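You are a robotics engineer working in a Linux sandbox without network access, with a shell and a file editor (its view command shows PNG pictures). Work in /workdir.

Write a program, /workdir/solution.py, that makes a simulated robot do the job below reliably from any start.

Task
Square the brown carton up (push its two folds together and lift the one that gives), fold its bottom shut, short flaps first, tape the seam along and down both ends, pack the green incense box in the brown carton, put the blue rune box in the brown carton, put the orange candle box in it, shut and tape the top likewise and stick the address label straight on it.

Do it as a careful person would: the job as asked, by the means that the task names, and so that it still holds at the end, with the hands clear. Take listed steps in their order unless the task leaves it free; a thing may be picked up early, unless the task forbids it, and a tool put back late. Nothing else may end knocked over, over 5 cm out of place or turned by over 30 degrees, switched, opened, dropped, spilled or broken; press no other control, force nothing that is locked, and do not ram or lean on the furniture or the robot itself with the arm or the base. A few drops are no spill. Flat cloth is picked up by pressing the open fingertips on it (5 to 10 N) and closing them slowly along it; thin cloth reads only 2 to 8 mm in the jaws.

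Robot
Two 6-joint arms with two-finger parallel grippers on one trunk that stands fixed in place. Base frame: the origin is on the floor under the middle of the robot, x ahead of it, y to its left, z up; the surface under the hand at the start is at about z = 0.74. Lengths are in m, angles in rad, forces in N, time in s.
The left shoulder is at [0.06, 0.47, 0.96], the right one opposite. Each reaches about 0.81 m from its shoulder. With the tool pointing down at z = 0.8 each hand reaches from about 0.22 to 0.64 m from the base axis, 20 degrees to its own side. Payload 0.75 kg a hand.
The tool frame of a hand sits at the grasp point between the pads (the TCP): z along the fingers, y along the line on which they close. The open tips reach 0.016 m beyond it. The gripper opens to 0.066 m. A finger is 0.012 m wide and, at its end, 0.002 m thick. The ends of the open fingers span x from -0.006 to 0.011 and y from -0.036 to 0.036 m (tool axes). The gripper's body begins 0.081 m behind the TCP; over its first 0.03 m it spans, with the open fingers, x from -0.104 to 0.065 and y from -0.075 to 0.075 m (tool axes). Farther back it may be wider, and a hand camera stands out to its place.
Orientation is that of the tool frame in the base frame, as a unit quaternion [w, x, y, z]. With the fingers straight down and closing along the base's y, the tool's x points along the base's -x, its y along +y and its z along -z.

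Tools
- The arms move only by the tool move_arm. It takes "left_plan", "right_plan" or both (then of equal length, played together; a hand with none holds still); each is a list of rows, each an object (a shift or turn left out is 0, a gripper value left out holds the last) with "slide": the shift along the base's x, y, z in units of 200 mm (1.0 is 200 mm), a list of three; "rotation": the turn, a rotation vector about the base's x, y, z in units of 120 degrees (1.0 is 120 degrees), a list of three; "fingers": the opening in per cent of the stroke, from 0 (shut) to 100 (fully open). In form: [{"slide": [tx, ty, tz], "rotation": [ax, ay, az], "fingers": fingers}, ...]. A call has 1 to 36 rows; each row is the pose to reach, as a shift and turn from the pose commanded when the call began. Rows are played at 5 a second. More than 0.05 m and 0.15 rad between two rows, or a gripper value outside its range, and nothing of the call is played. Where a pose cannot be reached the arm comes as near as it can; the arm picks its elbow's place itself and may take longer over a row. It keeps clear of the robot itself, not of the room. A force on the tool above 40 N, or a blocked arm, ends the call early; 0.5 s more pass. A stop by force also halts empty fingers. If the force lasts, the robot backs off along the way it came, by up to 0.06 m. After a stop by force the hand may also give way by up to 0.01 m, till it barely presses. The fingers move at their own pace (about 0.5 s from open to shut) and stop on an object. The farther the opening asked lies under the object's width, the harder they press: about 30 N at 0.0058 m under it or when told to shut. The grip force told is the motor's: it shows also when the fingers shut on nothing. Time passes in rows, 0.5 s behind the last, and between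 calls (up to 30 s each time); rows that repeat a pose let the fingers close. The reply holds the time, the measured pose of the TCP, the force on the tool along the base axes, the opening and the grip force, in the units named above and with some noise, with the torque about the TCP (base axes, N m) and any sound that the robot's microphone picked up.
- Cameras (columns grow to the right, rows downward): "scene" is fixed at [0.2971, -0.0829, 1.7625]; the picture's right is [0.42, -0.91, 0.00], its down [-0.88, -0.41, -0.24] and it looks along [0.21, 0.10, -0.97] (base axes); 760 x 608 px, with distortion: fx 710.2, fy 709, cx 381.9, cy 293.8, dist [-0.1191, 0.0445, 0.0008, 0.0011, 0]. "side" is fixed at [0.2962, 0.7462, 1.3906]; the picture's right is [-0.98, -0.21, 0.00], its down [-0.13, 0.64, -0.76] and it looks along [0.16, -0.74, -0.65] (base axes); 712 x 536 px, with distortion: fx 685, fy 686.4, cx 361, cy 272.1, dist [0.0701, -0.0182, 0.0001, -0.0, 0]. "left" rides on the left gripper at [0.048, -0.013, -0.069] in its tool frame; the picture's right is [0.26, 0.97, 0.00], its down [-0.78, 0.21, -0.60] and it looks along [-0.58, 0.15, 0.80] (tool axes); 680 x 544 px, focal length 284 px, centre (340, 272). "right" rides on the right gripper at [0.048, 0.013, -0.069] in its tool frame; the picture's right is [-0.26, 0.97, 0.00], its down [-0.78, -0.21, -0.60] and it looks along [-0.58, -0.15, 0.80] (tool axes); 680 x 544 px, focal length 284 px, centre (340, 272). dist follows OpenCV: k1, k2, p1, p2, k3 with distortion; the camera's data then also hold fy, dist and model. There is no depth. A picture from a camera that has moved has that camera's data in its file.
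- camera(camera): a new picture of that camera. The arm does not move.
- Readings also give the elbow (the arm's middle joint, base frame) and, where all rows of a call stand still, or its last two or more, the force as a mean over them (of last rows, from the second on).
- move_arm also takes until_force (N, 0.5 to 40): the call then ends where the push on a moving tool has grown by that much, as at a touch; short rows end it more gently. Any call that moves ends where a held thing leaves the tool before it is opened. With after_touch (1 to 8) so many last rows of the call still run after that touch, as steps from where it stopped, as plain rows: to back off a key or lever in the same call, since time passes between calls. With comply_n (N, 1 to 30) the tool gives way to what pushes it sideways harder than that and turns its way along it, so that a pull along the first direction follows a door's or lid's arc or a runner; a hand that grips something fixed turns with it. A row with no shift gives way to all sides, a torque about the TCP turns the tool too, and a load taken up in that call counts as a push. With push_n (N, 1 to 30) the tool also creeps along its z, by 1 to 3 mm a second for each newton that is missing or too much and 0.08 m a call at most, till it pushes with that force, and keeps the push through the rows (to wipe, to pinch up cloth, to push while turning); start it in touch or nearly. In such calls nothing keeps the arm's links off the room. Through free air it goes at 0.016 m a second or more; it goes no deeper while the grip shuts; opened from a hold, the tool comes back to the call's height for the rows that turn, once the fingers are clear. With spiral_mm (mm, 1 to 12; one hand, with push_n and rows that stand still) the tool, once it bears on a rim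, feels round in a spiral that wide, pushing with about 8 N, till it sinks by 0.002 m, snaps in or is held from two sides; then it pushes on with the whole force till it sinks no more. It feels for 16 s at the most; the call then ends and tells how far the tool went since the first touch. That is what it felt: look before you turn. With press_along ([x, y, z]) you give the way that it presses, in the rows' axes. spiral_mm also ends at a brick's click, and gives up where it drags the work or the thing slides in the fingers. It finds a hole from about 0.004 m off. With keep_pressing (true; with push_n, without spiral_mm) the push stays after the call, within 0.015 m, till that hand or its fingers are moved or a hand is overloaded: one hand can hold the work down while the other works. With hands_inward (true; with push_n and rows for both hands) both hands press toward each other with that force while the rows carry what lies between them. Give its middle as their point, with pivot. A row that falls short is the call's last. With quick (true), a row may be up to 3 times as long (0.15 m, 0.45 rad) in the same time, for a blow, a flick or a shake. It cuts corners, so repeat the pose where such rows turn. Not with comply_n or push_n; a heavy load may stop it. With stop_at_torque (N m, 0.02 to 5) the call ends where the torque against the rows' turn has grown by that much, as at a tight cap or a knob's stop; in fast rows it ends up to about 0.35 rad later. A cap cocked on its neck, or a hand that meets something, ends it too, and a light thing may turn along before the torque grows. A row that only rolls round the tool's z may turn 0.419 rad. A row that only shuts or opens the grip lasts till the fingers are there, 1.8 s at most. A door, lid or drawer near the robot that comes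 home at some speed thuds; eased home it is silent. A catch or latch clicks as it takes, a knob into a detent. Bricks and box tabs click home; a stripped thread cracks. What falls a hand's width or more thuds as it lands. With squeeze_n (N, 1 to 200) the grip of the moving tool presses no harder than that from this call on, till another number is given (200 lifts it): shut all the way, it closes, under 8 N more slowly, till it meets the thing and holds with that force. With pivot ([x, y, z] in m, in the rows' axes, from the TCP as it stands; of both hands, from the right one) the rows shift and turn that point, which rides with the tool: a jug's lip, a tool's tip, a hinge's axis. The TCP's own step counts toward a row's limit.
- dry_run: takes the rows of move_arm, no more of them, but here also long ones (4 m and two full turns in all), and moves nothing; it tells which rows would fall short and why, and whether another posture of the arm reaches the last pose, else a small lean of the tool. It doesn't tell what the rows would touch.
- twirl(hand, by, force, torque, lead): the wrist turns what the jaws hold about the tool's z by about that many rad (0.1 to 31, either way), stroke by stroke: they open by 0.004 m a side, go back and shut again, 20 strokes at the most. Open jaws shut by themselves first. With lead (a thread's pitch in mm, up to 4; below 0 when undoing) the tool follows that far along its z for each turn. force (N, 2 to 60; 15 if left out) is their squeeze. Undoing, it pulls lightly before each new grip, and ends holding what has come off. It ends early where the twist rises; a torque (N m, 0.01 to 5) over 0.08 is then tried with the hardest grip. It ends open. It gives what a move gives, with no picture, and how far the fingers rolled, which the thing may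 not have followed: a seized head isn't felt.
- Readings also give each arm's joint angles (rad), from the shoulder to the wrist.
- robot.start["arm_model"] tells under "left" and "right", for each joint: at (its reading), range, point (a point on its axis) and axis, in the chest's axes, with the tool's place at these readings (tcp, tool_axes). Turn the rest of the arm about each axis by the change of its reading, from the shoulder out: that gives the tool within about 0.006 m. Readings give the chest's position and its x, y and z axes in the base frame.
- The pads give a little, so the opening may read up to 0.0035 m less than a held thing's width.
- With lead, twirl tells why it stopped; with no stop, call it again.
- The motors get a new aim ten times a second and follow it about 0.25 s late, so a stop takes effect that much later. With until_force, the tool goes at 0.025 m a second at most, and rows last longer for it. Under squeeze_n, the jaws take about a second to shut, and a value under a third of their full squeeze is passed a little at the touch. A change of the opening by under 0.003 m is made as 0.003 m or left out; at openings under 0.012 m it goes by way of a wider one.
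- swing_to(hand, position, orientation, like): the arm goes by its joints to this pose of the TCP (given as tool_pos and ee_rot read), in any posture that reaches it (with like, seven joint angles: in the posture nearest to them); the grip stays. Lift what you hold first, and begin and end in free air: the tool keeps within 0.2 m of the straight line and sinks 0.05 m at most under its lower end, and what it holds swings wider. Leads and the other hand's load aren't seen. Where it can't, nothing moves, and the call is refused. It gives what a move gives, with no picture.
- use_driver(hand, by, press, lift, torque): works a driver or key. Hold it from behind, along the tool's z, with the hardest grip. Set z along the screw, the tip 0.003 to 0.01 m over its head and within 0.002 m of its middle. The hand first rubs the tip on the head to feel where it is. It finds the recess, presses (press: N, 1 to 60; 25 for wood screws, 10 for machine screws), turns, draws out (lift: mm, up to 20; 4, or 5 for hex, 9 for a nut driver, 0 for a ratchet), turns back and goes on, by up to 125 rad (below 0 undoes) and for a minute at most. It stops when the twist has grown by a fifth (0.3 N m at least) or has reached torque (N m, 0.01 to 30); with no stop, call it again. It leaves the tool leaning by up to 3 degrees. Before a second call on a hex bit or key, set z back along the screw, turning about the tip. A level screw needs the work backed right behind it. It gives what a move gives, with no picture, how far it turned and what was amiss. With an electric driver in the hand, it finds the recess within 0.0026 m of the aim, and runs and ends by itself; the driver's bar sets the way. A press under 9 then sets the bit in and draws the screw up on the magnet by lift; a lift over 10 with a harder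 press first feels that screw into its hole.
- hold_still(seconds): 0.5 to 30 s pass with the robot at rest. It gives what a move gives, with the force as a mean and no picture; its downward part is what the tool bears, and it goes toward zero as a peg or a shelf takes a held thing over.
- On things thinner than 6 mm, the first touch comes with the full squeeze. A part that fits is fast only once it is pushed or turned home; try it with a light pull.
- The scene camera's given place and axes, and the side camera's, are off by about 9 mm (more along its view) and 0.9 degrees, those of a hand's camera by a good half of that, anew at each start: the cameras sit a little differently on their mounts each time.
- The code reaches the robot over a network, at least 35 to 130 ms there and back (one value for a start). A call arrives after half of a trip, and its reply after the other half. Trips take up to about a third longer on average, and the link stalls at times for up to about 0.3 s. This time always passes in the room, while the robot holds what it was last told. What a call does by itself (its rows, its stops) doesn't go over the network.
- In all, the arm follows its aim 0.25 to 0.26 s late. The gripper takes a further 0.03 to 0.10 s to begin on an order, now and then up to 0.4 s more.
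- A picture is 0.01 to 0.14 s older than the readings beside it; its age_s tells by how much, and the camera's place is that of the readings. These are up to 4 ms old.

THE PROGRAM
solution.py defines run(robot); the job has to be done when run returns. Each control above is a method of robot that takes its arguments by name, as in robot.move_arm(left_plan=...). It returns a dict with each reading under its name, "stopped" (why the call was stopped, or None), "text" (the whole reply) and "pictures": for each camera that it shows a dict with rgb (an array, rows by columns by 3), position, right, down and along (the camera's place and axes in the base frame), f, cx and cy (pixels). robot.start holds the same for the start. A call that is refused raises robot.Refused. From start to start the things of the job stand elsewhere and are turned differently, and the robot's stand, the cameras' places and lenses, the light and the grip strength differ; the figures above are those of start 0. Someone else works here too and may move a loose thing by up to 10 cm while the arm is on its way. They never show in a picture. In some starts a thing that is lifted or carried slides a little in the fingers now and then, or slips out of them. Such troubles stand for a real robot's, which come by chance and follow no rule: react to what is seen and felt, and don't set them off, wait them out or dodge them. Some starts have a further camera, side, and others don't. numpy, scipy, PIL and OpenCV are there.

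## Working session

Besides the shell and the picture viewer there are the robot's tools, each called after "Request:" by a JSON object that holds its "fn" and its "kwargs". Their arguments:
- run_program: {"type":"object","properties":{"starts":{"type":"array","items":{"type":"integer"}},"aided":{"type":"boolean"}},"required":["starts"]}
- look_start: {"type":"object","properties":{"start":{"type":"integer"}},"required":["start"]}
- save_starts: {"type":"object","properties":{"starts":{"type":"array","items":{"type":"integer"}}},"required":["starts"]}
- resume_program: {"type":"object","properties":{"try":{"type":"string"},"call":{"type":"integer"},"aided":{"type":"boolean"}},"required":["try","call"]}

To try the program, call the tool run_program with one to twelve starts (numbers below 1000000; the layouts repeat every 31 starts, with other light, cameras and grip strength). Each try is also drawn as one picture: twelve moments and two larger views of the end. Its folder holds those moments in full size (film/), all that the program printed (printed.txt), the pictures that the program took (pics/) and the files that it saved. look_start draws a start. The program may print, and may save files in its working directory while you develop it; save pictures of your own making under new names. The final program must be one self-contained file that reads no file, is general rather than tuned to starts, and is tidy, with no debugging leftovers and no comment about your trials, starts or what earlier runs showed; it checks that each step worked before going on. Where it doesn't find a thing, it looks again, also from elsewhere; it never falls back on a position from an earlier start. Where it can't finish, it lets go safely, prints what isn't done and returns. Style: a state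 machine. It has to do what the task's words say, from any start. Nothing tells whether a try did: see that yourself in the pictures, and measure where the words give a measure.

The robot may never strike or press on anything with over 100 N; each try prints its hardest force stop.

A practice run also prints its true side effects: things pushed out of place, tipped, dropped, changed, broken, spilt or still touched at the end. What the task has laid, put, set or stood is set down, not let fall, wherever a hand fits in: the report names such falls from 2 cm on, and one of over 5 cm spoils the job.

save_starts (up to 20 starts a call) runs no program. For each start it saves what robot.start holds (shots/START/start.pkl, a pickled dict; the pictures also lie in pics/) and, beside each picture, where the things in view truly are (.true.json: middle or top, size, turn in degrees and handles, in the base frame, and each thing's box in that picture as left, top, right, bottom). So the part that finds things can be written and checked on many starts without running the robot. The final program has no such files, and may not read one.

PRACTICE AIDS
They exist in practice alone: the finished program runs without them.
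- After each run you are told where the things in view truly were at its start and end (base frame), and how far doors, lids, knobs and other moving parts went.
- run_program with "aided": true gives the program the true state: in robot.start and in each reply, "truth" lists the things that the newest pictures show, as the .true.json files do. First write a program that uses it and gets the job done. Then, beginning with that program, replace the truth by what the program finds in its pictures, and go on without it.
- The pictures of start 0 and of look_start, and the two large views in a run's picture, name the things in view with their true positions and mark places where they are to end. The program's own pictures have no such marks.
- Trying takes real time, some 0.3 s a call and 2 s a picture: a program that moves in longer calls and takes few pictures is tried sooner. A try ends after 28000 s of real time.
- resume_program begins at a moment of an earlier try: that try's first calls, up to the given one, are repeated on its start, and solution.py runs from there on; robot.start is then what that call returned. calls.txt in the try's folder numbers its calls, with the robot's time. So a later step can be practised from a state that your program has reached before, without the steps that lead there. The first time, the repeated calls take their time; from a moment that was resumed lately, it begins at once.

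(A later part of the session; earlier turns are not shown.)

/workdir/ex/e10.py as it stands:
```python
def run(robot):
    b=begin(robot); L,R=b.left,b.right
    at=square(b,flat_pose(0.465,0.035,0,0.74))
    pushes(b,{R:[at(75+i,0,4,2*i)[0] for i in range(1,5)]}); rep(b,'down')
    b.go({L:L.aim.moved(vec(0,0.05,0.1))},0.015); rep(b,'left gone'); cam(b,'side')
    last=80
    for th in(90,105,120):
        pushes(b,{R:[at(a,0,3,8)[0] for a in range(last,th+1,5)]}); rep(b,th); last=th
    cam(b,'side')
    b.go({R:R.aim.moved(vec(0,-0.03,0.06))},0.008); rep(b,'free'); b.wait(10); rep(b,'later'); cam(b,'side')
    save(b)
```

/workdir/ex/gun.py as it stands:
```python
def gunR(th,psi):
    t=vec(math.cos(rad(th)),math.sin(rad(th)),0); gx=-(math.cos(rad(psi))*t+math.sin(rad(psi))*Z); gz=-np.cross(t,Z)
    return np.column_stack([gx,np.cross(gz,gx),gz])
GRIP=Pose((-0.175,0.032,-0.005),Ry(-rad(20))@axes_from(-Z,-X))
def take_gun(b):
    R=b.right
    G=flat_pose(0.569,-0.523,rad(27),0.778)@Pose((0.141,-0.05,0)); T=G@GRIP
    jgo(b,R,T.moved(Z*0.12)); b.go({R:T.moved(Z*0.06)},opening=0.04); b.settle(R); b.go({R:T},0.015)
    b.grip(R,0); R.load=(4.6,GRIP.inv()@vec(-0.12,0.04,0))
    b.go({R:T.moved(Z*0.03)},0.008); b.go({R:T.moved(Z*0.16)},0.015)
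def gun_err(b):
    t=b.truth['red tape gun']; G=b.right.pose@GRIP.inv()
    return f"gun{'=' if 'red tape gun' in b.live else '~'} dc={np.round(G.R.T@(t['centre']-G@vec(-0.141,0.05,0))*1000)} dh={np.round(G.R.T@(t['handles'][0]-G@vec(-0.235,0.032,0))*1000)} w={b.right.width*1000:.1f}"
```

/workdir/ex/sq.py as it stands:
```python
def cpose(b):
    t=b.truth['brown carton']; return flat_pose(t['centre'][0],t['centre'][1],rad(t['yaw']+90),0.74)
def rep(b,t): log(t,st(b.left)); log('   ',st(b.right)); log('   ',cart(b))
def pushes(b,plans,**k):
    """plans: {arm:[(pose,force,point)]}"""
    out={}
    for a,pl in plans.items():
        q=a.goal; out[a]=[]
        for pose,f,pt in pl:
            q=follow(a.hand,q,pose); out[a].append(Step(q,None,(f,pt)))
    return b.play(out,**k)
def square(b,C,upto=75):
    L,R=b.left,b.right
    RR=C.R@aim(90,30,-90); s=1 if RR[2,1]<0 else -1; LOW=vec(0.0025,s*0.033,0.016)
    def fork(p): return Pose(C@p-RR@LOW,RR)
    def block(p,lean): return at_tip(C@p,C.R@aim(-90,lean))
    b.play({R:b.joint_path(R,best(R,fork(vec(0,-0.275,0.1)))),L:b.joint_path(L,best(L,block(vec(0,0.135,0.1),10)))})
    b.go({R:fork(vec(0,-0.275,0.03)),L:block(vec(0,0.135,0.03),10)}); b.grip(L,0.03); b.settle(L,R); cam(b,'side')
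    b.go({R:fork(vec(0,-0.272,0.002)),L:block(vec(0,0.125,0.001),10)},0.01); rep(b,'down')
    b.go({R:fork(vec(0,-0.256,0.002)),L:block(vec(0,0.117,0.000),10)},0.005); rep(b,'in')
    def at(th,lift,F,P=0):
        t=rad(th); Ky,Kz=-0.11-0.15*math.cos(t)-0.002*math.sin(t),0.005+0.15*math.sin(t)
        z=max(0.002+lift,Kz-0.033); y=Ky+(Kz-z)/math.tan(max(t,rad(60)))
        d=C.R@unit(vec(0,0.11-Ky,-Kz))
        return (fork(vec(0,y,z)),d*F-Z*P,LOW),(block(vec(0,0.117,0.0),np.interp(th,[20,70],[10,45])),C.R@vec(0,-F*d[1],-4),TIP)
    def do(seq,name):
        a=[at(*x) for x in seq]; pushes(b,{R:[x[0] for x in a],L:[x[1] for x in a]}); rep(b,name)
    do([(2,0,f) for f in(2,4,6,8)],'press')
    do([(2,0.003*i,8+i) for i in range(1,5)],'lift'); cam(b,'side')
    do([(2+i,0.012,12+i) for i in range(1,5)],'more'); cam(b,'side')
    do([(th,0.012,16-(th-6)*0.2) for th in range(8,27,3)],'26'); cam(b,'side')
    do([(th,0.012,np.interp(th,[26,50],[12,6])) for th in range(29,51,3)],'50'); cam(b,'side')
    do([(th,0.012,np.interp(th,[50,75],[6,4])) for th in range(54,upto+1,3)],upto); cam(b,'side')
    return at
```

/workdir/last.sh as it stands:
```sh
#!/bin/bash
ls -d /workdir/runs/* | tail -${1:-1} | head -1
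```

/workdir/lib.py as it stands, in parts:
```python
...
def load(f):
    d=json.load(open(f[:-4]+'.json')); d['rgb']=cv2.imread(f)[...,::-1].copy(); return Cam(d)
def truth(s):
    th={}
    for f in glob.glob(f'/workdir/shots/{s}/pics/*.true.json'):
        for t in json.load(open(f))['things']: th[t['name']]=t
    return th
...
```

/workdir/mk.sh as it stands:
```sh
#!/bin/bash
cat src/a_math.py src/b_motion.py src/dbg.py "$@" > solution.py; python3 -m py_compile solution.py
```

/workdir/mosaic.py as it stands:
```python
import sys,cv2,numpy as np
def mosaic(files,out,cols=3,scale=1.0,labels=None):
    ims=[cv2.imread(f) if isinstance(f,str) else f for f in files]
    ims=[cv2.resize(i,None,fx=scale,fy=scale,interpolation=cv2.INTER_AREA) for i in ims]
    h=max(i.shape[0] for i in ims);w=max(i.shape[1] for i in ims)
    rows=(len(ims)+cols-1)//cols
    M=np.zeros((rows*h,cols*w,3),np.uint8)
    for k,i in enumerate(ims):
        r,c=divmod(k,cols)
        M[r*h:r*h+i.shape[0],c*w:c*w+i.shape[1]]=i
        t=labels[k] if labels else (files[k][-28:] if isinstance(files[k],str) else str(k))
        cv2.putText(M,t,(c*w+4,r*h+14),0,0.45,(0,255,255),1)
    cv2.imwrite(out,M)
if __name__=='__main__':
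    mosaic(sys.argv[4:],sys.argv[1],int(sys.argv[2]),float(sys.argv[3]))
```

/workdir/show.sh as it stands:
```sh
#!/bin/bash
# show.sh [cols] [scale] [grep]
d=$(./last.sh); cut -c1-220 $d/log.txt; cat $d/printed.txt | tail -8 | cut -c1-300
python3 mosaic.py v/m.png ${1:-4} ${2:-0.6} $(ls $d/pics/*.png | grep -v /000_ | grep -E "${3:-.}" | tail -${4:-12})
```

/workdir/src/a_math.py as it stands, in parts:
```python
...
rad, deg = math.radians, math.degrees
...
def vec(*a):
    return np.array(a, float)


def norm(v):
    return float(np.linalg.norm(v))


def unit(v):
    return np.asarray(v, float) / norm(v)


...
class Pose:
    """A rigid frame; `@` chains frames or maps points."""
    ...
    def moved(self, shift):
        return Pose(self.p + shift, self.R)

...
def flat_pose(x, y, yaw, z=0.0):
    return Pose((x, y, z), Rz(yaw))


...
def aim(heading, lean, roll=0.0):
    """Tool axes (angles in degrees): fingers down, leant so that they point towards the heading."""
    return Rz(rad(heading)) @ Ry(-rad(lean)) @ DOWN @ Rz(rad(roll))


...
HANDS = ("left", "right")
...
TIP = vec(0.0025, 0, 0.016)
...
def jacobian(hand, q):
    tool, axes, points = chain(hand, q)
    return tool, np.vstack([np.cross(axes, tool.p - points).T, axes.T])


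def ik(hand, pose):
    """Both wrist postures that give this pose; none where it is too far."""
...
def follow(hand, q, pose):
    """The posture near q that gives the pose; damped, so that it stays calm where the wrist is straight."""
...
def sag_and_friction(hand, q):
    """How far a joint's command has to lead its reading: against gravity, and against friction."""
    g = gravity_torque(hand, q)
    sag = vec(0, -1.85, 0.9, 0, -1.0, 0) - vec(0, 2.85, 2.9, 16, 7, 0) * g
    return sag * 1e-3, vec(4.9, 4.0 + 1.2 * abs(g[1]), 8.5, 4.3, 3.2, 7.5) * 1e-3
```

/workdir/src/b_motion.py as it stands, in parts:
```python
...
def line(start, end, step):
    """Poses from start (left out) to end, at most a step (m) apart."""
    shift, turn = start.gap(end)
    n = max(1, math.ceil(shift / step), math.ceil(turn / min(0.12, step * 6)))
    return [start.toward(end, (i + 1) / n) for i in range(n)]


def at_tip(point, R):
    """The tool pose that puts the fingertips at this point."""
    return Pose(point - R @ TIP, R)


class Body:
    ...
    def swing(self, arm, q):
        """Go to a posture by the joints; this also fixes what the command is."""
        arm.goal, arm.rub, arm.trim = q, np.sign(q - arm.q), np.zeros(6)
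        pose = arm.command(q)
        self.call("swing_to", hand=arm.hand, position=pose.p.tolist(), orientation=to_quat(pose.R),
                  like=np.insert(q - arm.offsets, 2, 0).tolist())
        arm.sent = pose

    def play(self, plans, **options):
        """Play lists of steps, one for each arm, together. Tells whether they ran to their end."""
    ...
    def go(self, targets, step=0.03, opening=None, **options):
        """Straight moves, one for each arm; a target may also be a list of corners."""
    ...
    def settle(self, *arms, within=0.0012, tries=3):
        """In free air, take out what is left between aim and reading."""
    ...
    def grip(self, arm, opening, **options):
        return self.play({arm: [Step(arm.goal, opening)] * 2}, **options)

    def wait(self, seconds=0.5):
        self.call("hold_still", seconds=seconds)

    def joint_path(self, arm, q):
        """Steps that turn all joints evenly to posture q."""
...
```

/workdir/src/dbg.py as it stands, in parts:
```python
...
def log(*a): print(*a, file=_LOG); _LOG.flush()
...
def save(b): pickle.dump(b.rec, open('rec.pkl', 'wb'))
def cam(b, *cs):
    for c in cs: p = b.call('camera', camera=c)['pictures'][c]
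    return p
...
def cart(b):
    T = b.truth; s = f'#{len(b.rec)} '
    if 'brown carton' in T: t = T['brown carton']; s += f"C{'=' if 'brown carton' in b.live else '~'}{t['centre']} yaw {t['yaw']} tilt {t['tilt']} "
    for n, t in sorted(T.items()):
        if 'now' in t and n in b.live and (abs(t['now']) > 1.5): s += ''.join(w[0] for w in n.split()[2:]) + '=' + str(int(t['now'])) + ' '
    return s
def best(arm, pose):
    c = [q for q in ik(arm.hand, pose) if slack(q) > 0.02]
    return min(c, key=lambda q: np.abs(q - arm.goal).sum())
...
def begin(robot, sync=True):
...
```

View /workdir/v/m.png

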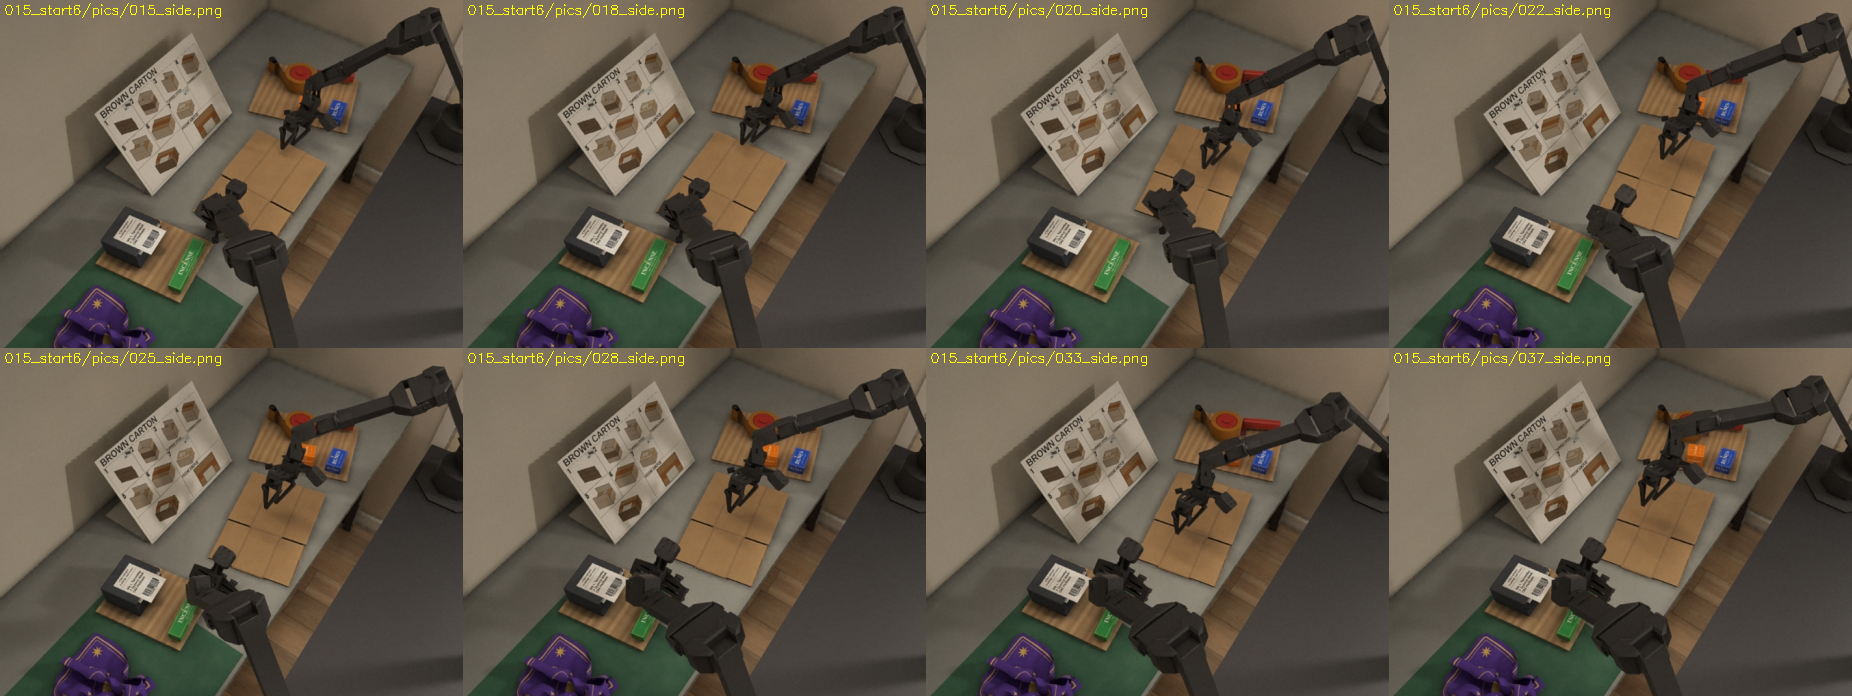

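```bash
cd /workdir && cat > an6.py <<'EOF'
import pickle,sys
exec(open('src/a_math.py').read())
np.set_printoptions(precision=3,suppress=True,linewidth=170)
rec=pickle.load(open(sys.argv[1]+'/rec.pkl','rb'))
for i in map(int,sys.argv[2:]):
    n,kw,r,a=rec[i-1]
    print(i,n,r.get('time'),r.get('stopped'))
    for h in HANDS:
        q=np.delete(np.array(r[h+'_joint angles']),2); p,R,goal,off=a[h]
        qc=follow(h,q,Pose(p,R)); qc=follow(h,qc,Pose(p,R))
        tool,J=jacobian(h,q); tau=J.T@np.r_[r[h+'_wrist_force'],r[h+'_wrist_torque']]
        d=qc-q-sag_and_friction(h,q)[0]
        print('  ',h,'dp',p-tool.p,'dq',d*1e3,'tau',-tau,'K',np.round(-tau/d))
        if h+'_plan' in kw: print('     slides',[np.round(np.array(x['slide'])*200).tolist() for x in kw[h+'_plan']][:6])
EOF
python3 an6.py runs/015_start6 11 12 14; python3 an6.py runs/009_start6 $(seq 11 2 21); cut -c1-150 runs/009_start6/log.txt | sed -n 13,40p
```

```text
11 move_arm 16.2 None
   left dp [-0.022 -0.05   0.013] dq [ 88.398  15.667 -15.881  60.933 -21.531   6.209] tau [ 7.238  1.199 -3.592  3.061 -2.501  0.403] K [ 82.  77. 226.  50. 116.  65.]
     slides [[-8.0, -9.0, -4.0], [-15.0, -21.0, -2.0], [-21.0, -33.0, 1.0], [-28.0, -44.0, 3.0]]
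   right dp [-0.02   0.051  0.016] dq [ 99.122   8.434 -13.595  62.685  -7.638  -0.032] tau [ 7.791 -1.014 -3.637  3.077 -0.545  0.4  ] K [    79.   -120.    268.     49.     71. -12679.]
     slides [[-5.0, 11.0, 2.0], [-9.0, 22.0, 5.0], [-14.0, 32.0, 7.0], [-19.0, 43.0, 10.0]]
12 move_arm 18.0 stopped in row 4 (left hand): the arm was blocked (hand on something outside); the commanded pose is now the measured one
   left dp [-0.037 -0.072  0.017] dq [133.053  11.776 -17.783  85.667 -32.375  10.176] tau [-0.127  1.179  1.103 -0.047  0.436  0.015] K [ -1. 100. -62.  -1. -13.   1.]
     slides [[-3.0, -6.0, 1.0], [-7.0, -11.0, 2.0], [-11.0, -17.0, 3.0], [-14.0, -23.0, 5.0]]
   right dp [-0.03   0.063  0.028] dq [127.302 -18.313  -3.154  73.743 -14.282   7.661] tau [ 0.568 -0.293 -0.683  0.289  0.03   0.015] K [  4.  16. 216.   4.  -2.   2.]
     slides [[-3.0, -1.0, 12.0], [-5.0, 2.0, 16.0], [-8.0, 6.0, 20.0], [-11.0, 9.0, 25.0]]
14 move_arm 19.5 stopped in row 5 (right hand): the arm was blocked (hand on something outside); the commanded pose is now the measured one
   left dp [-0.047 -0.093  0.032] dq [170.551 -11.19  -21.963 110.499 -45.277  12.244] tau [ 0.306  0.177  0.575 -0.121  0.412 -0.134] K [  2. -16. -26.  -1.  -9. -11.]
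     slides [[-18.0, -40.0, 14.0], [-36.0, -80.0, 29.0], [-40.0, -85.0, 30.0], [-44.0, -91.0, 31.0], [-47.0, -96.0, 32.0]]
   right dp [-0.056  0.097  0.016] dq [207.627  16.624 -13.446  97.592  -9.203  22.32 ] tau [ 0.252  0.155  0.385 -0.06  -0.283  0.013] K [  1.   9. -29.  -1.  31.   1.]
     slides [[-16.0, 37.0, 10.0], [-32.0, 74.0, 19.0], [-35.0, 80.0, 21.0], [-38.0, 87.0, 22.0], [-42.0, 93.0, 23.0]]
11 move_arm 12.1 None
   left dp [ 0.    -0.003  0.005] dq [ 6.036 12.725  8.981 -3.04  -2.327  5.216] tau [ 0.232  1.37   0.557 -0.003 -0.084 -0.02 ] K [ 38. 108.  62.   1.  36.  -4.]
     slides [[-4.0, 5.0, -7.0]]
   right dp [0.006 0.002 0.016] dq [ -3.007 -16.456  12.133   1.333  -3.302   4.705] tau [-0.093 -0.368  2.54   0.006  1.823  0.08 ] K [  31.   22.  209.    4. -552.   17.]
13 camera None None
push l tip=[468 152 740] err=[ 2.6  4.4 -0.1] rot=[0.5 0.1 0.2] F=[-9.  9.  4.] w=30.1
    r tip=[ 466 -233  741] err=[ 1.4 -5.8 -0. ] rot=[-0.5  0.  -0.3] F=[-6. -7.  3.] w=30.1
    #12 C=[0.466, 0.037, 0.742] yaw -90.0 tilt 0 bw=178 lw=2 
10 l tip=[468 152 740] err=[2.9 4.  0. ] rot=[0.5 0.  0.3] F=[-7.  8.  3.] w=30.1
    r tip=[ 467 -231  759] err=[ 2.4 -6.6 -1.5] rot=[-0.7  0.2 -0.3] F=[-0. -3. -5.] w=30.1
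    #15 C~[0.466, 0.037, 0.742] yaw -90.0 tilt 0 bw=178 lw=2 
20 l tip=[468 152 740] err=[3.  4.3 0.1] rot=[0.6 0.  0.2] F=[-7.  9.  4.] w=30.1
    r tip=[ 469 -230  778] err=[  3.6 -11.6  -0.8] rot=[-1.   0.2 -0.6] F=[ 0. -5. -5.] w=30.1
    #17 C~[0.466, 0.037, 0.742] yaw -90.0 tilt 0 bw=178 lw=2 
35 l tip=[473 145 740] err=[ 8.2 14.9 -3.1] rot=[0.8 0.3 1. ] F=[ 8. -0. -4.] w=30.1
    r tip=[ 468 -231  803] err=[  3.2 -13.1  -1.7] rot=[-0.9  0.3 -0.5] F=[ 8. -0. -3.] w=30.1
    #19 C~[0.466, 0.037, 0.742] yaw -90.0 tilt 0 bw=178 lw=2 
50 l tip=[481 143 741] err=[15.5 30.7 -1.7] rot=[1.3 0.  1.8] F=[-2. 17. 16.] w=29.8
    r tip=[ 479 -228  823] err=[ 14.1 -31.5  -2.1] rot=[-1.9 -0.5 -1.8] F=[ 9. -8.  0.] w=29.9
    #21 C~[0.466, 0.037, 0.742] yaw -90.0 tilt 0 bw=177 lw=2 
70 l tip=[492 122 744] err=[27.3 33.5  0.7] rot=[ 0.7 -0.5  4.2] F=[-1. 14.  9.] w=29.8
    r tip=[ 478 -199  849] err=[ 13.2 -17.2   4.5] rot=[ 0.  -0.9 -2. ] F=[ 8. -3.  2.] w=29.9
    #23 C=[0.486, 0.006, 0.744] yaw -92.0 tilt 1 bw=125 lw=54 
90 l tip=[480 105 743] err=[14.6 17.2  0.3] rot=[ 0.1 -0.   2.5] F=[-1.  9. 10.] w=29.9
    r tip=[ 466 -140  850] err=[ 1.4 -2.7 -0.6] rot=[-0.2  0.1 -0.2] F=[-7. -5.  1.] w=30.1
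    #25 C=[0.476, -0.011, 0.767] yaw -90.0 tilt 10 bw=110 lw=69 
105 l tip=[477 102 743] err=[12.  13.7  0.3] rot=[0.  0.  2.2] F=[-0.  5.  6.] w=30.1
    r tip=[ 473 -114  850] err=[  7.9 -10.9   2.3] rot=[-0.5 -0.2 -0.9] F=[ -9. -12.   4.] w=30.2
    #27 C=[0.477, -0.004, 0.793] yaw -89.0 tilt 25 bw=124 lw=56 
free l tip=[475  99 744] err=[ 9.9 11.1  0.6] rot=[-0.1  0.1  1.9] F=[-0.  5.  6.] w=30.1
    r tip=[ 464 -205  847] err=[-0.9 -1.8 -0.7] rot=[0.2 0.4 0.1] F=[ 8.  3. -3.] w=30.1
    #29 C=[0.474, -0.013, 0.765] yaw -89.0 tilt 12 bw=137 lw=42 
later l tip=[475  99 744] err=[10.  11.1  0.6] rot=[-0.1  0.1  1.9] F=[-1.  5.  7.] w=30.1Traceback (most recent call last):
  File "/workdir/an6.py", line 9, in <module>
    q=np.delete(np.array(r[h+'_joint angles']),2); p,R,goal,off=a[h]
                         ~^^^^^^^^^^^^^^^^^^^
KeyError: 'left_joint angles'
```

```bash
cd /workdir && cat > an7.py <<'EOF'
import pickle,sys,glob
exec(open('src/a_math.py').read())
np.set_printoptions(precision=3,suppress=True,linewidth=170)
D=[]
for f in sorted(glob.glob('runs/*/rec.pkl')):
    if f[5:8]<'009': continue
    for n,kw,r,a in pickle.load(open(f,'rb')):
        if 'left_joint angles' not in r or r.get('stopped'): continue
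        for h in HANDS:
            q=np.delete(np.array(r[h+'_joint angles']),2); p,R,goal,off=a[h]
            if n=='swing_to' or abs(q[4])<0.3: continue
            qc=min(ik(h,Pose(p,R)) or [q*9],key=lambda c:norm(c-q))
            tool,J=jacobian(h,q); tau=-J.T@np.r_[r[h+'_wrist_force'],r[h+'_wrist_torque']]
            d=qc-q-sag_and_friction(h,q)[0]
            if np.abs(d).max()<0.2: D.append(np.r_[d,tau])
D=np.array(D); print(D.shape)
ims=[]
for j in range(6):
    im=np.full((400,500,3),255,np.uint8); sx=230/np.abs(D[:,j]).max(); sy=190/np.abs(D[:,6+j]).max()
    cv2.line(im,(0,200),(500,200),(200,200,200)); cv2.line(im,(250,0),(250,400),(200,200,200))
    for d,t in D[:,[j,6+j]]: cv2.circle(im,(int(250+d*sx),int(200-t*sy)),2,(200,0,0),-1)
    cv2.putText(im,f'j{j} dq max {230/sx*1e3:.0f} mrad, tau max {190/sy:.2f}',(5,15),0,0.5,(0,0,0)); ims.append(im)
cv2.imwrite('v/z.png',np.vstack([np.hstack(ims[:3]),np.hstack(ims[3:])]))
EOF
python3 an7.py
```

```text
(384, 12)
```

View /workdir/v/z.png

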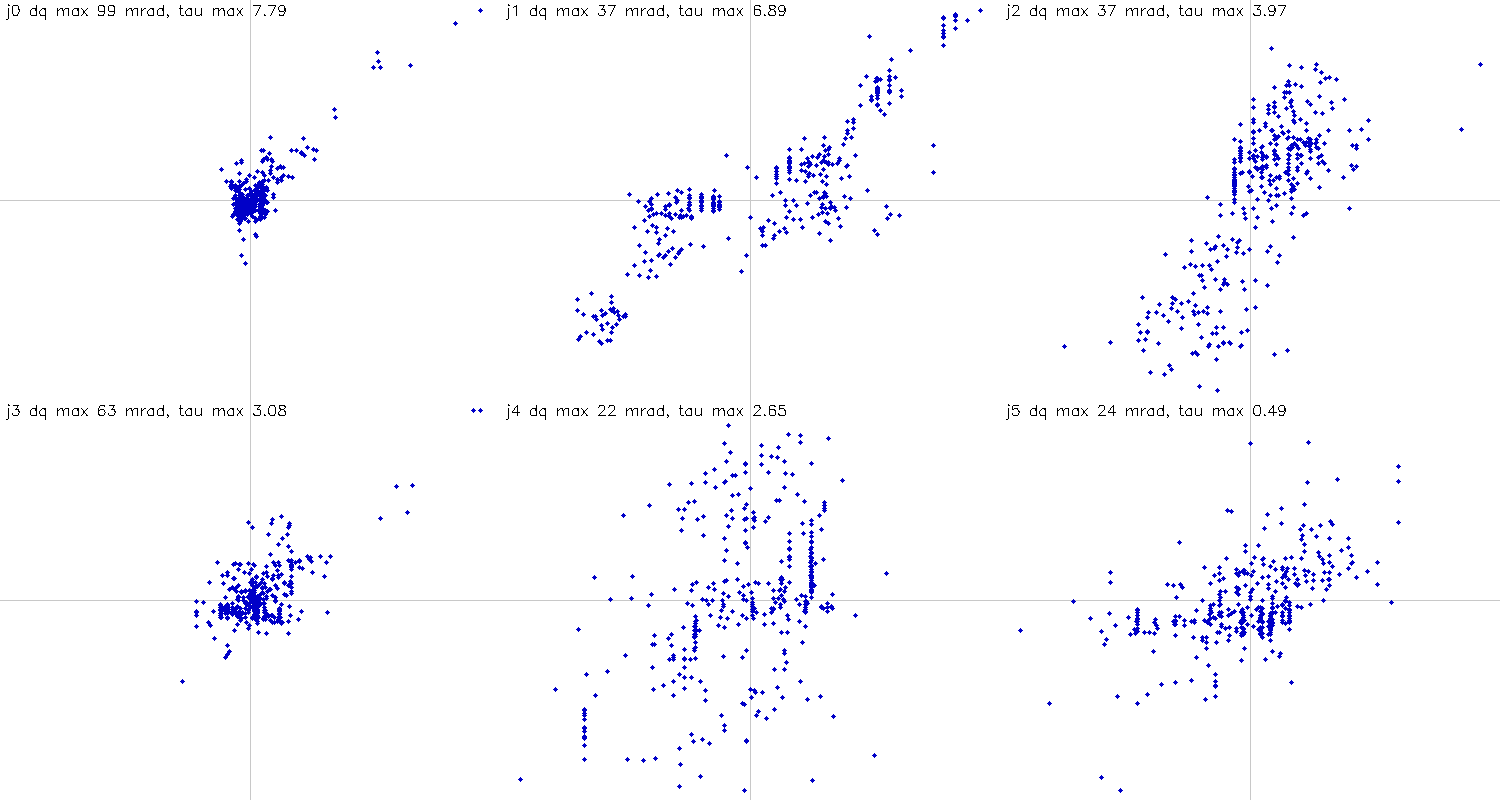

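```bash
cd /workdir && sed -i 's/^STIFFNESS = .*/STIFFNESS = vec(78, 340, 320, 48, 110, 25)/' src/a_math.py && sed -i 's/R.load=(4.6/R.load=(5.9/' ex/gun.py && python3 - <<'EOF'
s=open('/workdir/ex/sq.py').read()
a=s.index("    do([(2,0,f)"); b=s.index("    return at")
s=s[:a]+'''    do([(2,0,f) for f in(2,4,6,8)],'press')
    do([(2,0.003*i,8+i) for i in range(1,5)],'lift')
    do([(2+i,0.012+0.003*i,12+i*0.5) for i in range(1,5)],'more'); cam(b,'side')
    do([(th,0.024,14-(th-6)*0.2) for th in range(8,27,3)],'26'); cam(b,'side')
    do([(th,0.024,np.interp(th,[26,50],[10,6])) for th in range(29,51,3)],'50'); cam(b,'side')
    do([(th,0.024,np.interp(th,[50,75],[6,4])) for th in range(54,upto+1,3)],upto); cam(b,'side')
'''+s[b:]
s=s.replace("y=Ky+(Kz-z)/math.tan(max(t,rad(60)))","y=Ky+max(0.003,Kz-z)/math.tan(max(t,rad(60)))").replace("def cpose","def cpose",1)
open('/workdir/ex/sq.py','w').write(s)
d=open('/workdir/src/dbg.py').read()
d=d.replace("if 'now' in t and n in b.live and (abs(t['now']) > 1.5)","if 'now' in t and n in b.live and (abs(t['now']) > 1.5) and n!='brown carton back wall'")
open('/workdir/src/dbg.py','w').write(d)
EOF
./mk.sh ex/sq.py ex/e10.py
```

```text
(no output)
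```

Request:
{"fn": "run_program", "kwargs": {"starts": [6], "aided": true}}

```text
start 6: the program ran to its end; ended at 46 s after 30 calls; force stops 0; side effects: order carton back is still touched; order carton left is still touched; picture: runs/016_start6/film.png
truly, at the start (base frame, m): brown carton middle [0.465, 0.035, 0.742], turned -90.0 degrees; green incense box middle [0.488, 0.293, 0.762], turned -78.0 degrees; brown carton inside top [0.42, 0.035, 0.818], turned -90.0 degrees; blue rune box middle [0.417, -0.432, 0.765], turned -78.0 degrees; orange candle box middle [0.508, -0.388, 0.774], turned -67.0 degrees; address label middle [0.622, 0.315, 0.824], turned -81.0 degrees; brown carton back bottom flap middle [0.376, -0.115, 0.751], turned to 0.0 degrees (shut 90.0, open 0.0); brown carton left bottom flap middle [0.38, 0.07, 0.748], turned to 0.0 degrees (shut 90.0, open 0.0); brown carton front bottom flap middle [0.376, 0.035, 0.742], turned to 0.0 degrees (shut 90.0, open 0.0); brown carton back wall middle [0.465, -0.115, 0.751], turned to 178.0 degrees (shut 90.0, open 0.0); brown carton left wall middle [0.465, 0.07, 0.748], turned to 2.0 degrees (shut 90.0, open 0.0); brown carton left top flap middle [0.55, 0.07, 0.748], turned to 0.0 degrees (shut 90.0, open 0.0); brown carton back top flap middle [0.554, -0.115, 0.751], turned to 0.0 degrees (shut 90.0, open 0.0); brown carton front top flap middle [0.554, 0.035, 0.742], turned to 0.0 degrees (shut 90.0, open 0.0); order board middle [0.587, 0.309, 0.744], turned -81.0 degrees
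truly, at the end (base frame, m): brown carton middle [0.465, 0.102, 0.802], turned -91.0 degrees; green incense box middle [0.487, 0.294, 0.762], turned -78.0 degrees; brown carton inside top [0.422, 0.074, 0.874], turned -91.0 degrees; blue rune box middle [0.417, -0.432, 0.765], turned -78.0 degrees; orange candle box middle [0.508, -0.388, 0.774], turned -67.0 degrees; address label middle [0.622, 0.315, 0.824], turned -81.0 degrees; brown carton left wall middle [0.469, 0.179, 0.915], turned to 91.2 degrees (shut 90.0, open 0.0); brown carton back wall middle [0.469, 0.048, 0.945], turned to 88.8 degrees (shut 90.0, open 0.0); brown carton right wall middle [0.465, -0.029, 0.831], turned to 91.2 degrees (shut 90.0, open 0.0); brown carton left bottom flap middle [0.384, 0.179, 0.918], turned to 0.0 degrees (shut 90.0, open 0.0); brown carton left top flap middle [0.554, 0.178, 0.912], turned to 0.0 degrees (shut 90.0, open 0.0); brown carton back bottom flap middle [0.381, 0.048, 0.948], turned to 0.0 degrees (shut 90.0, open 0.0); brown carton back top flap middle [0.558, 0.047, 0.942], turned to -0.0 degrees (shut 90.0, open 0.0); brown carton right bottom flap middle [0.38, -0.028, 0.834], turned to -0.0 degrees (shut 90.0, open 0.0); brown carton right top flap middle [0.55, -0.029, 0.828], turned to -0.0 degrees (shut 90.0, open 0.0); brown carton front bottom flap middle [0.376, 0.103, 0.805], turned to 0.0 degrees (shut 90.0, open 0.0)
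truly, parts that move: brown carton back bottom flap turns from 90 (shut) to 0 (open) degrees: 0 at the start, 0 to 0 on the way, 0 at the end; brown carton left bottom flap turns from 90 (shut) to 0 (open) degrees: 0 at the start, 0 to 0 on the way, 0 at the end; brown carton front bottom flap turns from 90 (shut) to 0 (open) degrees: 0 at the start, 0 to 0 on the way, 0 at the end; brown carton back wall turns from 90 (shut) to 0 (open) degrees: 178 at the start, 73.3 to 178 on the way, 88.8 at the end; brown carton left wall turns from 90 (shut) to 0 (open) degrees: 2 at the start, 2 to 106.7 on the way, 91.2 at the end; brown carton left top flap turns from 90 (shut) to 0 (open) degrees: 0 at the start, 0 to 0 on the way, 0 at the end; brown carton back top flap turns from 90 (shut) to 0 (open) degrees: 0 at the start, 0 to 0 on the way, -0 at the end; brown carton front top flap turns from 90 (shut) to 0 (open) degrees: 0 at the start, 0 to 1.6 on the way, 1.3 at the end
```

```bash
cd /workdir && ./show.sh 4 0.65 side 8
```

```text
down l tip=[465 160 741] err=[ 0.4 -0.   0.5] rot=[-0.1 -0.1  0.1] F=[-6.  5.  3.] w=30.1
    r tip=[ 466 -208  761] err=[1.1 0.7 2.8] rot=[ 0.3 -0.1 -0.1] F=[-5. -2.  4.] w=65.9
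    #9 C~[0.465, 0.035, 0.742] yaw -90.0 tilt 0 lw=2 
in l tip=[465 154 741] err=[0.4 1.5 1.1] rot=[0.1 0.3 0.2] F=[-7.  6.  2.] w=30.1
    r tip=[ 467 -194  761] err=[ 2.3 -1.3  2.9] rot=[-0.2 -0.5 -0.2] F=[-6. -4.  3.] w=65.9
    #10 C~[0.465, 0.035, 0.742] yaw -90.0 tilt 0 lw=2 
press l tip=[466 153 740] err=[ 1.   1.4 -0.4] rot=[0.1 0.1 0.3] F=[2. 8. 5.] w=30.1
    r tip=[ 468 -193  761] err=[ 3.1 -1.4  2.8] rot=[-0.1 -0.5 -0.5] F=[ -2. -10.   3.] w=65.9
    #11 C~[0.465, 0.035, 0.742] yaw -90.0 tilt 0 lw=2 
lift l tip=[465 153 739] err=[ 0.3  0.7 -0.6] rot=[0.  0.1 0.4] F=[-2. 15.  6.] w=30.1
    r tip=[ 461 -194  770] err=[-3.9  1.1 -0.2] rot=[ 0.1  0.7 -0.3] F=[ 3. -9. -5.] w=65.9
    #12 C~[0.465, 0.035, 0.742] yaw -90.0 tilt 0 lw=2 
more l tip=[465 152 739] err=[-0.2  0.4 -0.6] rot=[0.2 0.2 0.1] F=[-4. 17.  5.] w=30.1
    r tip=[ 461 -193  780] err=[-4.3  0.8 -2.1] rot=[0.2 0.6 0.1] F=[  0. -14.  -5.] w=65.9
    #13 C~[0.465, 0.035, 0.742] yaw -90.0 tilt 0 lw=2 
26 l tip=[467 159 740] err=[ 2.2  6.7 -0.1] rot=[0.5 0.1 0.8] F=[8. 7. 2.] w=29.9
    r tip=[ 476 -186  791] err=[ 10.8 -22.9  -3.3] rot=[-1.   0.3 -2.1] F=[ -1. -19.  -4.] w=66.1
    #15 C~[0.465, 0.035, 0.742] yaw -90.0 tilt 0 lw=2 
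50 l tip=[474 166 742] err=[ 9.3 13.7  1.9] rot=[ 0.5 -0.4  1.5] F=[ 3. 11.  8.] w=30.1
    r tip=[ 482 -146  856] err=[ 17.2 -20.2  12.3] rot=[-0.1 -1.2 -2.5] F=[ -2. -16.   6.] w=65.9
    #17 C~[0.465, 0.035, 0.742] yaw -90.0 tilt 0 lw=41 
75 l tip=[477 165 746] err=[12.1 12.9  5.8] rot=[-0.1 -1.   1.5] F=[-3. 11. 16.] w=29.4
    r tip=[484 -90 898] err=[ 19.  -12.1  24.5] rot=[ 1.5 -2.1 -2. ] F=[ -4. -12.  15.] w=65.9
    #19 C=[0.476, 0.051, 0.747] yaw -88.0 tilt 3 lw=70 
down l tip=[477 165 746] err=[12.3 12.8  6. ] rot=[-0.2 -1.   1.6] F=[-2. 11. 15.] w=29.8
    r tip=[484 -82 901] err=[ 18.7 -11.7  25.5] rot=[ 1.2 -2.5 -1.8] F=[ -6. -15.  22.] w=65.6
    #21 C=[0.476, 0.051, 0.747] yaw -88.0 tilt 3 lw=74 
left gone l tip=[466 206 837] err=[ 0.6  4.  -3.5] rot=[0.7 0.3 0.4] F=[ 8. -0. -5.] w=30.1
    r tip=[462 -70 870] err=[-3.4  0.4 -5.3] rot=[-0.7  0.4  0.4] F=[ 1. -3.  2.] w=65.9
    #22 C=[0.465, 0.103, 0.791] yaw -91.0 tilt 26 lw=72 
90 l tip=[468 213 837] err=[ 3.  11.  -3.1] rot=[0.7 0.3 1.1] F=[ 6.  2. -4.] w=30.1
    r tip=[468 -58 875] err=[ 3.3 -9.4 -3.6] rot=[-1.   0.4 -0.4] F=[ -9. -13.   5.] w=65.9
    #24 C~[0.465, 0.103, 0.791] yaw -91.0 tilt 26 lw=75 rw=75 
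105 l tip=[471 217 838] err=[ 5.6 14.9 -2.3] rot=[0.6 0.4 1.7] F=[ 5.  4. -3.] w=30.1
    r tip=[476 -32 891] err=[ 11.2 -13.1  17.5] rot=[ 0.1 -0.6 -1.2] F=[-14. -19.  20.] w=65.9
    #25 C~[0.465, 0.103, 0.791] yaw -91.0 tilt 26 ftf=1 lw=86 rw=86 
120 l tip=[470 217 838] err=[ 4.7 14.5 -1.8] rot=[0.5 0.5 1.5] F=[ 4.  4. -2.] w=30.2
    r tip=[471  14 908] err=[ 5.6  6.4 49.6] rot=[ 3.6 -2.8 -0.4] F=[-14. -16.  30.] w=64.5
    #26 C~[0.465, 0.103, 0.791] yaw -91.0 tilt 26 lw=106 rw=106 
free l tip=[466 210 839] err=[ 0.9  7.7 -1. ] rot=[0.2 0.6 0.8] F=[ 3.  0. -2.] w=30.1
    r tip=[467 -24 918] err=[ 1.5 -2.3 -0.9] rot=[-0.2  0.2 -0.3] F=[10.  8. -1.] w=65.9
    #28 C=[0.465, 0.103, 0.8] yaw -91.0 tilt 22 lw=91 
later l tip=[466 209 840] err=[ 0.8  6.9 -0.1] rot=[0.2 0.3 0.7] F=[ 3.  1. -2.] w=30.1
    r tip=[467 -25 919] err=[ 1.6 -3.2  0.4] rot=[-0.3  0.  -0.3] F=[ 7.  5. -3.] w=65.9
    #29 C=[0.465, 0.102, 0.802] yaw -91.0 tilt 22 lw=91 
```

View /workdir/v/m.png

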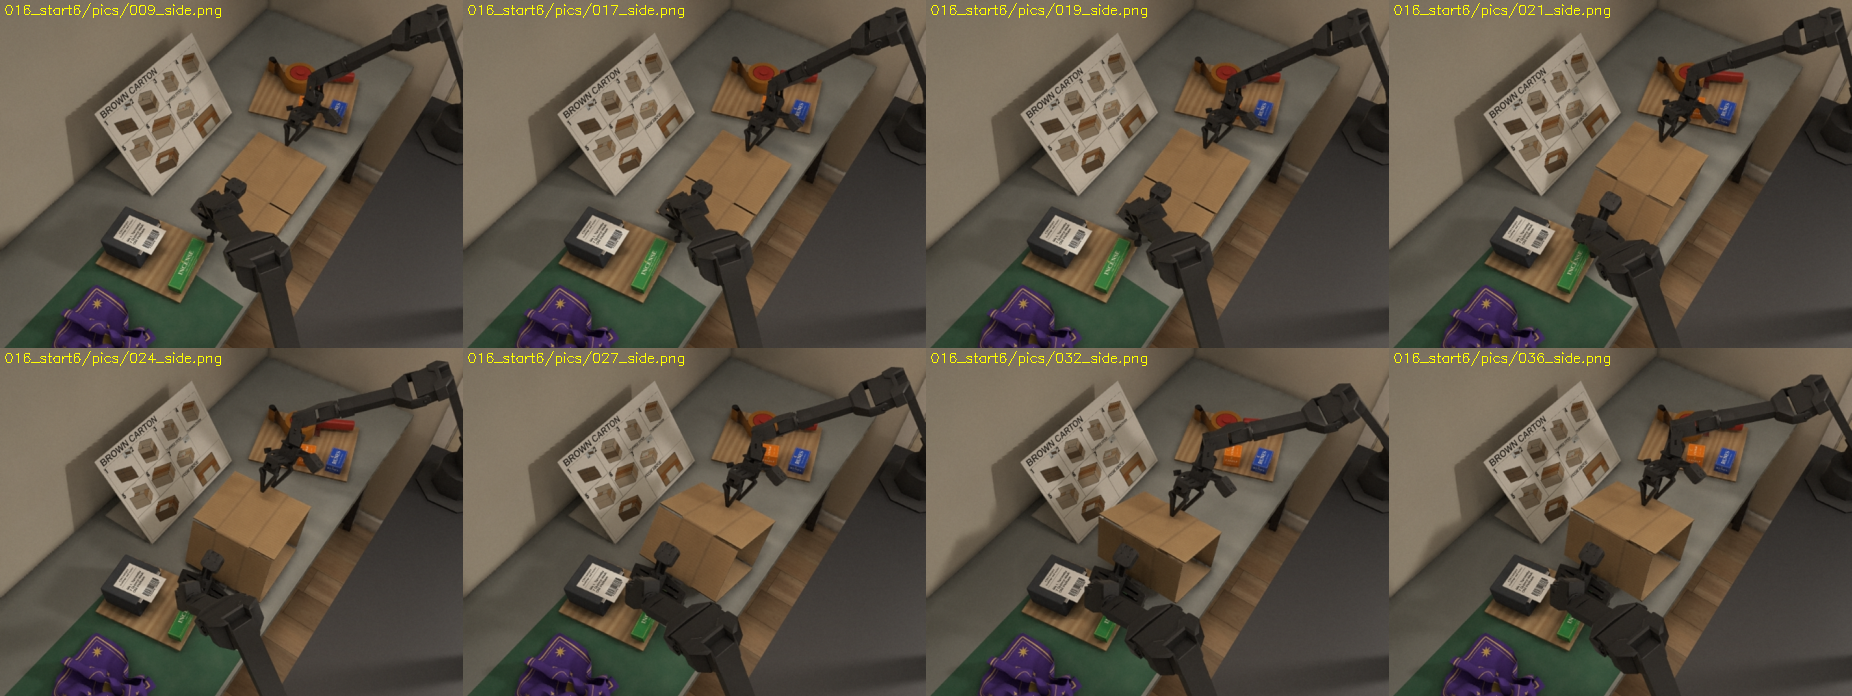

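```bash
cd /workdir && python3 - <<'EOF'
s=open('/workdir/ex/sq.py').read()
a=s.index("def square(")
s=s[:a]+'''def square(b,C,upto=90):
    L,R=b.left,b.right
    RR=C.R@aim(90,30,-90); s=1 if RR[2,1]<0 else -1; LOW=vec(0.0025,s*0.033,0.016)
    def fork(p): return Pose(C@p-RR@LOW,RR)
    def block(p,lean): return at_tip(C@p,C.R@aim(-90,lean))
    b.play({R:b.joint_path(R,best(R,fork(vec(0,-0.275,0.1)))),L:b.joint_path(L,best(L,block(vec(0,0.135,0.1),5)))})
    b.go({R:fork(vec(0,-0.275,0.03)),L:block(vec(0,0.135,0.03),5)}); b.grip(L,0.03); b.settle(L,R); cam(b,'side')
    b.go({R:fork(vec(0,-0.272,0.004)),L:block(vec(0,0.125,0.001),5)},0.01); rep(b,'down')
    b.go({R:fork(vec(0,-0.258,0.004)),L:block(vec(0,0.117,0.001),5)},0.005); rep(b,'in')
    def at(th,lift,F):
        t=rad(th); Ky,Kz=-0.11-0.15*math.cos(t)+0.002*math.cos(t)-0.003*math.sin(t),0.15*math.sin(t)-0.002
        sh=0.9*0.15*(1-math.cos(t)); z=max(0.004+lift,Kz)
        d=C.R@unit(vec(0,0.11-Ky,-Kz))
        return (fork(vec(0,Ky-sh,z)),d*F,LOW),(block(vec(0,0.117-sh,0.001),np.interp(th,[50,90],[5,40])),-d*F*vec(1,1,0),TIP)
    def do(seq,name):
        a=[at(*x) for x in seq]; pushes(b,{R:[x[0] for x in a],L:[x[1] for x in a]}); rep(b,name)
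    do([(2,0,f) for f in(2,4,6,8)],'press')
    do([(2,0.003*i,8+i) for i in range(1,5)],'lift')
    do([(6+i,0.012,12+i*0.5) for i in range(1,5)],'more')
    do([(th,0.0,14-(th-10)*0.2) for th in range(12,31,3)],'30'); cam(b,'side')
    do([(th,0.0,np.interp(th,[30,60],[10,7])) for th in range(33,61,3)],'60'); cam(b,'side')
    do([(th,0.0,np.interp(th,[60,90],[7,6])) for th in range(63,upto+1,3)],upto); cam(b,'side')
    do([(upto-3*i,0.0,6-i) for i in range(1,7)],'ease')
    b.go({R:R.aim.moved(C.R@vec(0,-0.04,0.0)),L:L.aim.moved(C.R@vec(0,0.025,0.0))},0.008); rep(b,'free')
    b.go({R:R.aim.moved(C.R@vec(0,-0.02,0.1)),L:[L.aim.moved(C.R@vec(0,0.02,0.05)),L.aim.moved(C.R@vec(0,0.04,0.22))]}); cam(b,'side'); log(cart(b))
def wall_angle(b): return b.truth['brown carton left wall']['now']
def shear(b,target,P=10):
    L,R=b.left,b.right; C=cpose(b); th0=wall_angle(b)
    def top(th,dz,dx=0): t=rad(th); return C@vec(0,-0.15*math.cos(t),0.0035+0.15*math.sin(t)+0.0035+dz)
    def hands(th,dz): return {a:at_tip(top(th,dz)+C.R@vec(0,0.07*a.side,0),C.R@aim(-90*a.side,25)) for a in(L,R)}
    b.go(hands(th0,0.06),opening=0.06); b.go(hands(th0,0.01)); b.settle(L,R)
    H=2.5
    seq=[(th0,0,P*i/3) for i in(1,2,3)]+[(t,H,P) for t in np.linspace(th0,target,10)]
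    def run(seq): pushes(b,{a:[(hands(t,0)[a],C.R@vec(0,h-p/math.tan(rad(t))*-1,-p),TIP) for t,h,p in seq] for a in(L,R)})
    run(seq[:3]); rep(b,'pressed'); run(seq[3:]); rep(b,'sheared'); cam(b,'side')
    run([(target-3*i,H*(1-i/5),P*(1-i/7)) for i in range(1,6)]); rep(b,'eased')
    b.go(hands(target-15,0.06),0.01); log(cart(b)); b.wait(10); log(cart(b))
'''
open('/workdir/ex/sq.py','w').write(s)
EOF
cat > ex/e10.py <<'EOF'
def run(robot):
    b=begin(robot); L,R=b.left,b.right
    square(b,flat_pose(0.465,0.035,0,0.74))
    shear(b,105)
    cam(b,'side','scene')
    for n,t in b.truth.items():
        if 'carton' in n: log(n,t.get('centre'),t.get('pivot'),t.get('size'))
    save(b)
EOF
./mk.sh ex/sq.py ex/e10.py
```

```text
(no output)
```

Request:
{"fn": "run_program", "kwargs": {"starts": [6], "aided": true}}

```text
start 6: the program ran to its end; ended at 58 s after 37 calls; force stops 2, the hardest at 44 N; side effects: none; picture: runs/017_start6/film.png
truly, at the start (base frame, m): brown carton middle [0.465, 0.035, 0.742], turned -90.0 degrees; green incense box middle [0.488, 0.293, 0.762], turned -78.0 degrees; brown carton inside top [0.42, 0.035, 0.818], turned -90.0 degrees; blue rune box middle [0.417, -0.432, 0.765], turned -78.0 degrees; orange candle box middle [0.508, -0.388, 0.774], turned -67.0 degrees; address label middle [0.622, 0.315, 0.824], turned -81.0 degrees; brown carton back bottom flap middle [0.376, -0.115, 0.751], turned to 0.0 degrees (shut 90.0, open 0.0); brown carton left bottom flap middle [0.38, 0.07, 0.748], turned to 0.0 degrees (shut 90.0, open 0.0); brown carton front bottom flap middle [0.376, 0.035, 0.742], turned to 0.0 degrees (shut 90.0, open 0.0); brown carton back wall middle [0.465, -0.115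, 0.751], turned to 178.0 degrees (shut 90.0, open 0.0); brown carton left wall middle [0.465, 0.07, 0.748], turned to 2.0 degrees (shut 90.0, open 0.0); brown carton left top flap middle [0.55, 0.07, 0.748], turned to 0.0 degrees (shut 90.0, open 0.0); brown carton back top flap middle [0.554, -0.115, 0.751], turned to 0.0 degrees (shut 90.0, open 0.0); brown carton front top flap middle [0.554, 0.035, 0.742], turned to 0.0 degrees (shut 90.0, open 0.0); order board middle [0.587, 0.309, 0.744], turned -81.0 degrees
truly, at the end (base frame, m): brown carton middle [0.497, -0.027, 0.742], turned -93.0 degrees; green incense box middle [0.488, 0.293, 0.762], turned -78.0 degrees; brown carton inside top [0.453, -0.025, 0.819], turned -93.0 degrees; blue rune box middle [0.417, -0.432, 0.765], turned -78.0 degrees; orange candle box middle [0.508, -0.388, 0.774], turned -67.0 degrees; address label middle [0.628, 0.426, 0.823], turned -64.0 degrees; label feeder middle [0.652, 0.434, 0.785], turned -64.0 degrees; order board middle [0.587, 0.309, 0.744], turned -81.0 degrees; purple moon cloth middle [0.517, 0.557, 0.762], its own corners [[0.451, 0.592, 0.74], [0.435, 0.483, 0.741], [0.656, 0.487, 0.74], [0.573, 0.665, 0.74]], 36% lying open; brown carton left bottom flap middle [0.414, 0.012, 0.75], turned to 0.0 degrees (shut 90.0, open 0.0); brown carton front bottom flap middle [0.409, -0.023, 0.742], turned to -0.0 degrees (shut 90.0, open 0.0); brown carton back bottom flap middle [0.401, -0.173, 0.754], turned to 0.1 degrees (shut 90.0, open 0.0); brown carton left wall middle [0.499, 0.008, 0.75], turned to 3.2 degrees (shut 90.0, open 0.0); brown carton back wall middle [0.49, -0.177, 0.754], turned to 176.8 degrees (shut 90.0, open 0.0); brown carton left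 top flap middle [0.584, 0.004, 0.75], turned to 0.0 degrees (shut 90.0, open 0.0); brown carton front top flap middle [0.586, -0.032, 0.742], turned to -0.0 degrees (shut 90.0, open 0.0)
truly, parts that move: brown carton back bottom flap turns from 90 (shut) to 0 (open) degrees: 0 at the start, 0 to 0.1 on the way, 0.1 at the end; brown carton left bottom flap turns from 90 (shut) to 0 (open) degrees: 0 at the start, 0 to 0 on the way, 0 at the end; brown carton front bottom flap turns from 90 (shut) to 0 (open) degrees: 0 at the start, 0 to 0 on the way, -0 at the end; brown carton back wall turns from 90 (shut) to 0 (open) degrees: 178 at the start, 165.7 to 178 on the way, 176.8 at the end; brown carton left wall turns from 90 (shut) to 0 (open) degrees: 2 at the start, 2 to 14.3 on the way, 3.2 at the end; brown carton left top flap turns from 90 (shut) to 0 (open) degrees: 0 at the start, 0 to 0 on the way, 0 at the end; brown carton back top flap turns from 90 (shut) to 0 (open) degrees: 0 at the start, 0 to 0.1 on the way, 0.1 at the end; brown carton front top flap turns from 90 (shut) to 0 (open) degrees: 0 at the start, 0 to 0 on the way, -0 at the end
```

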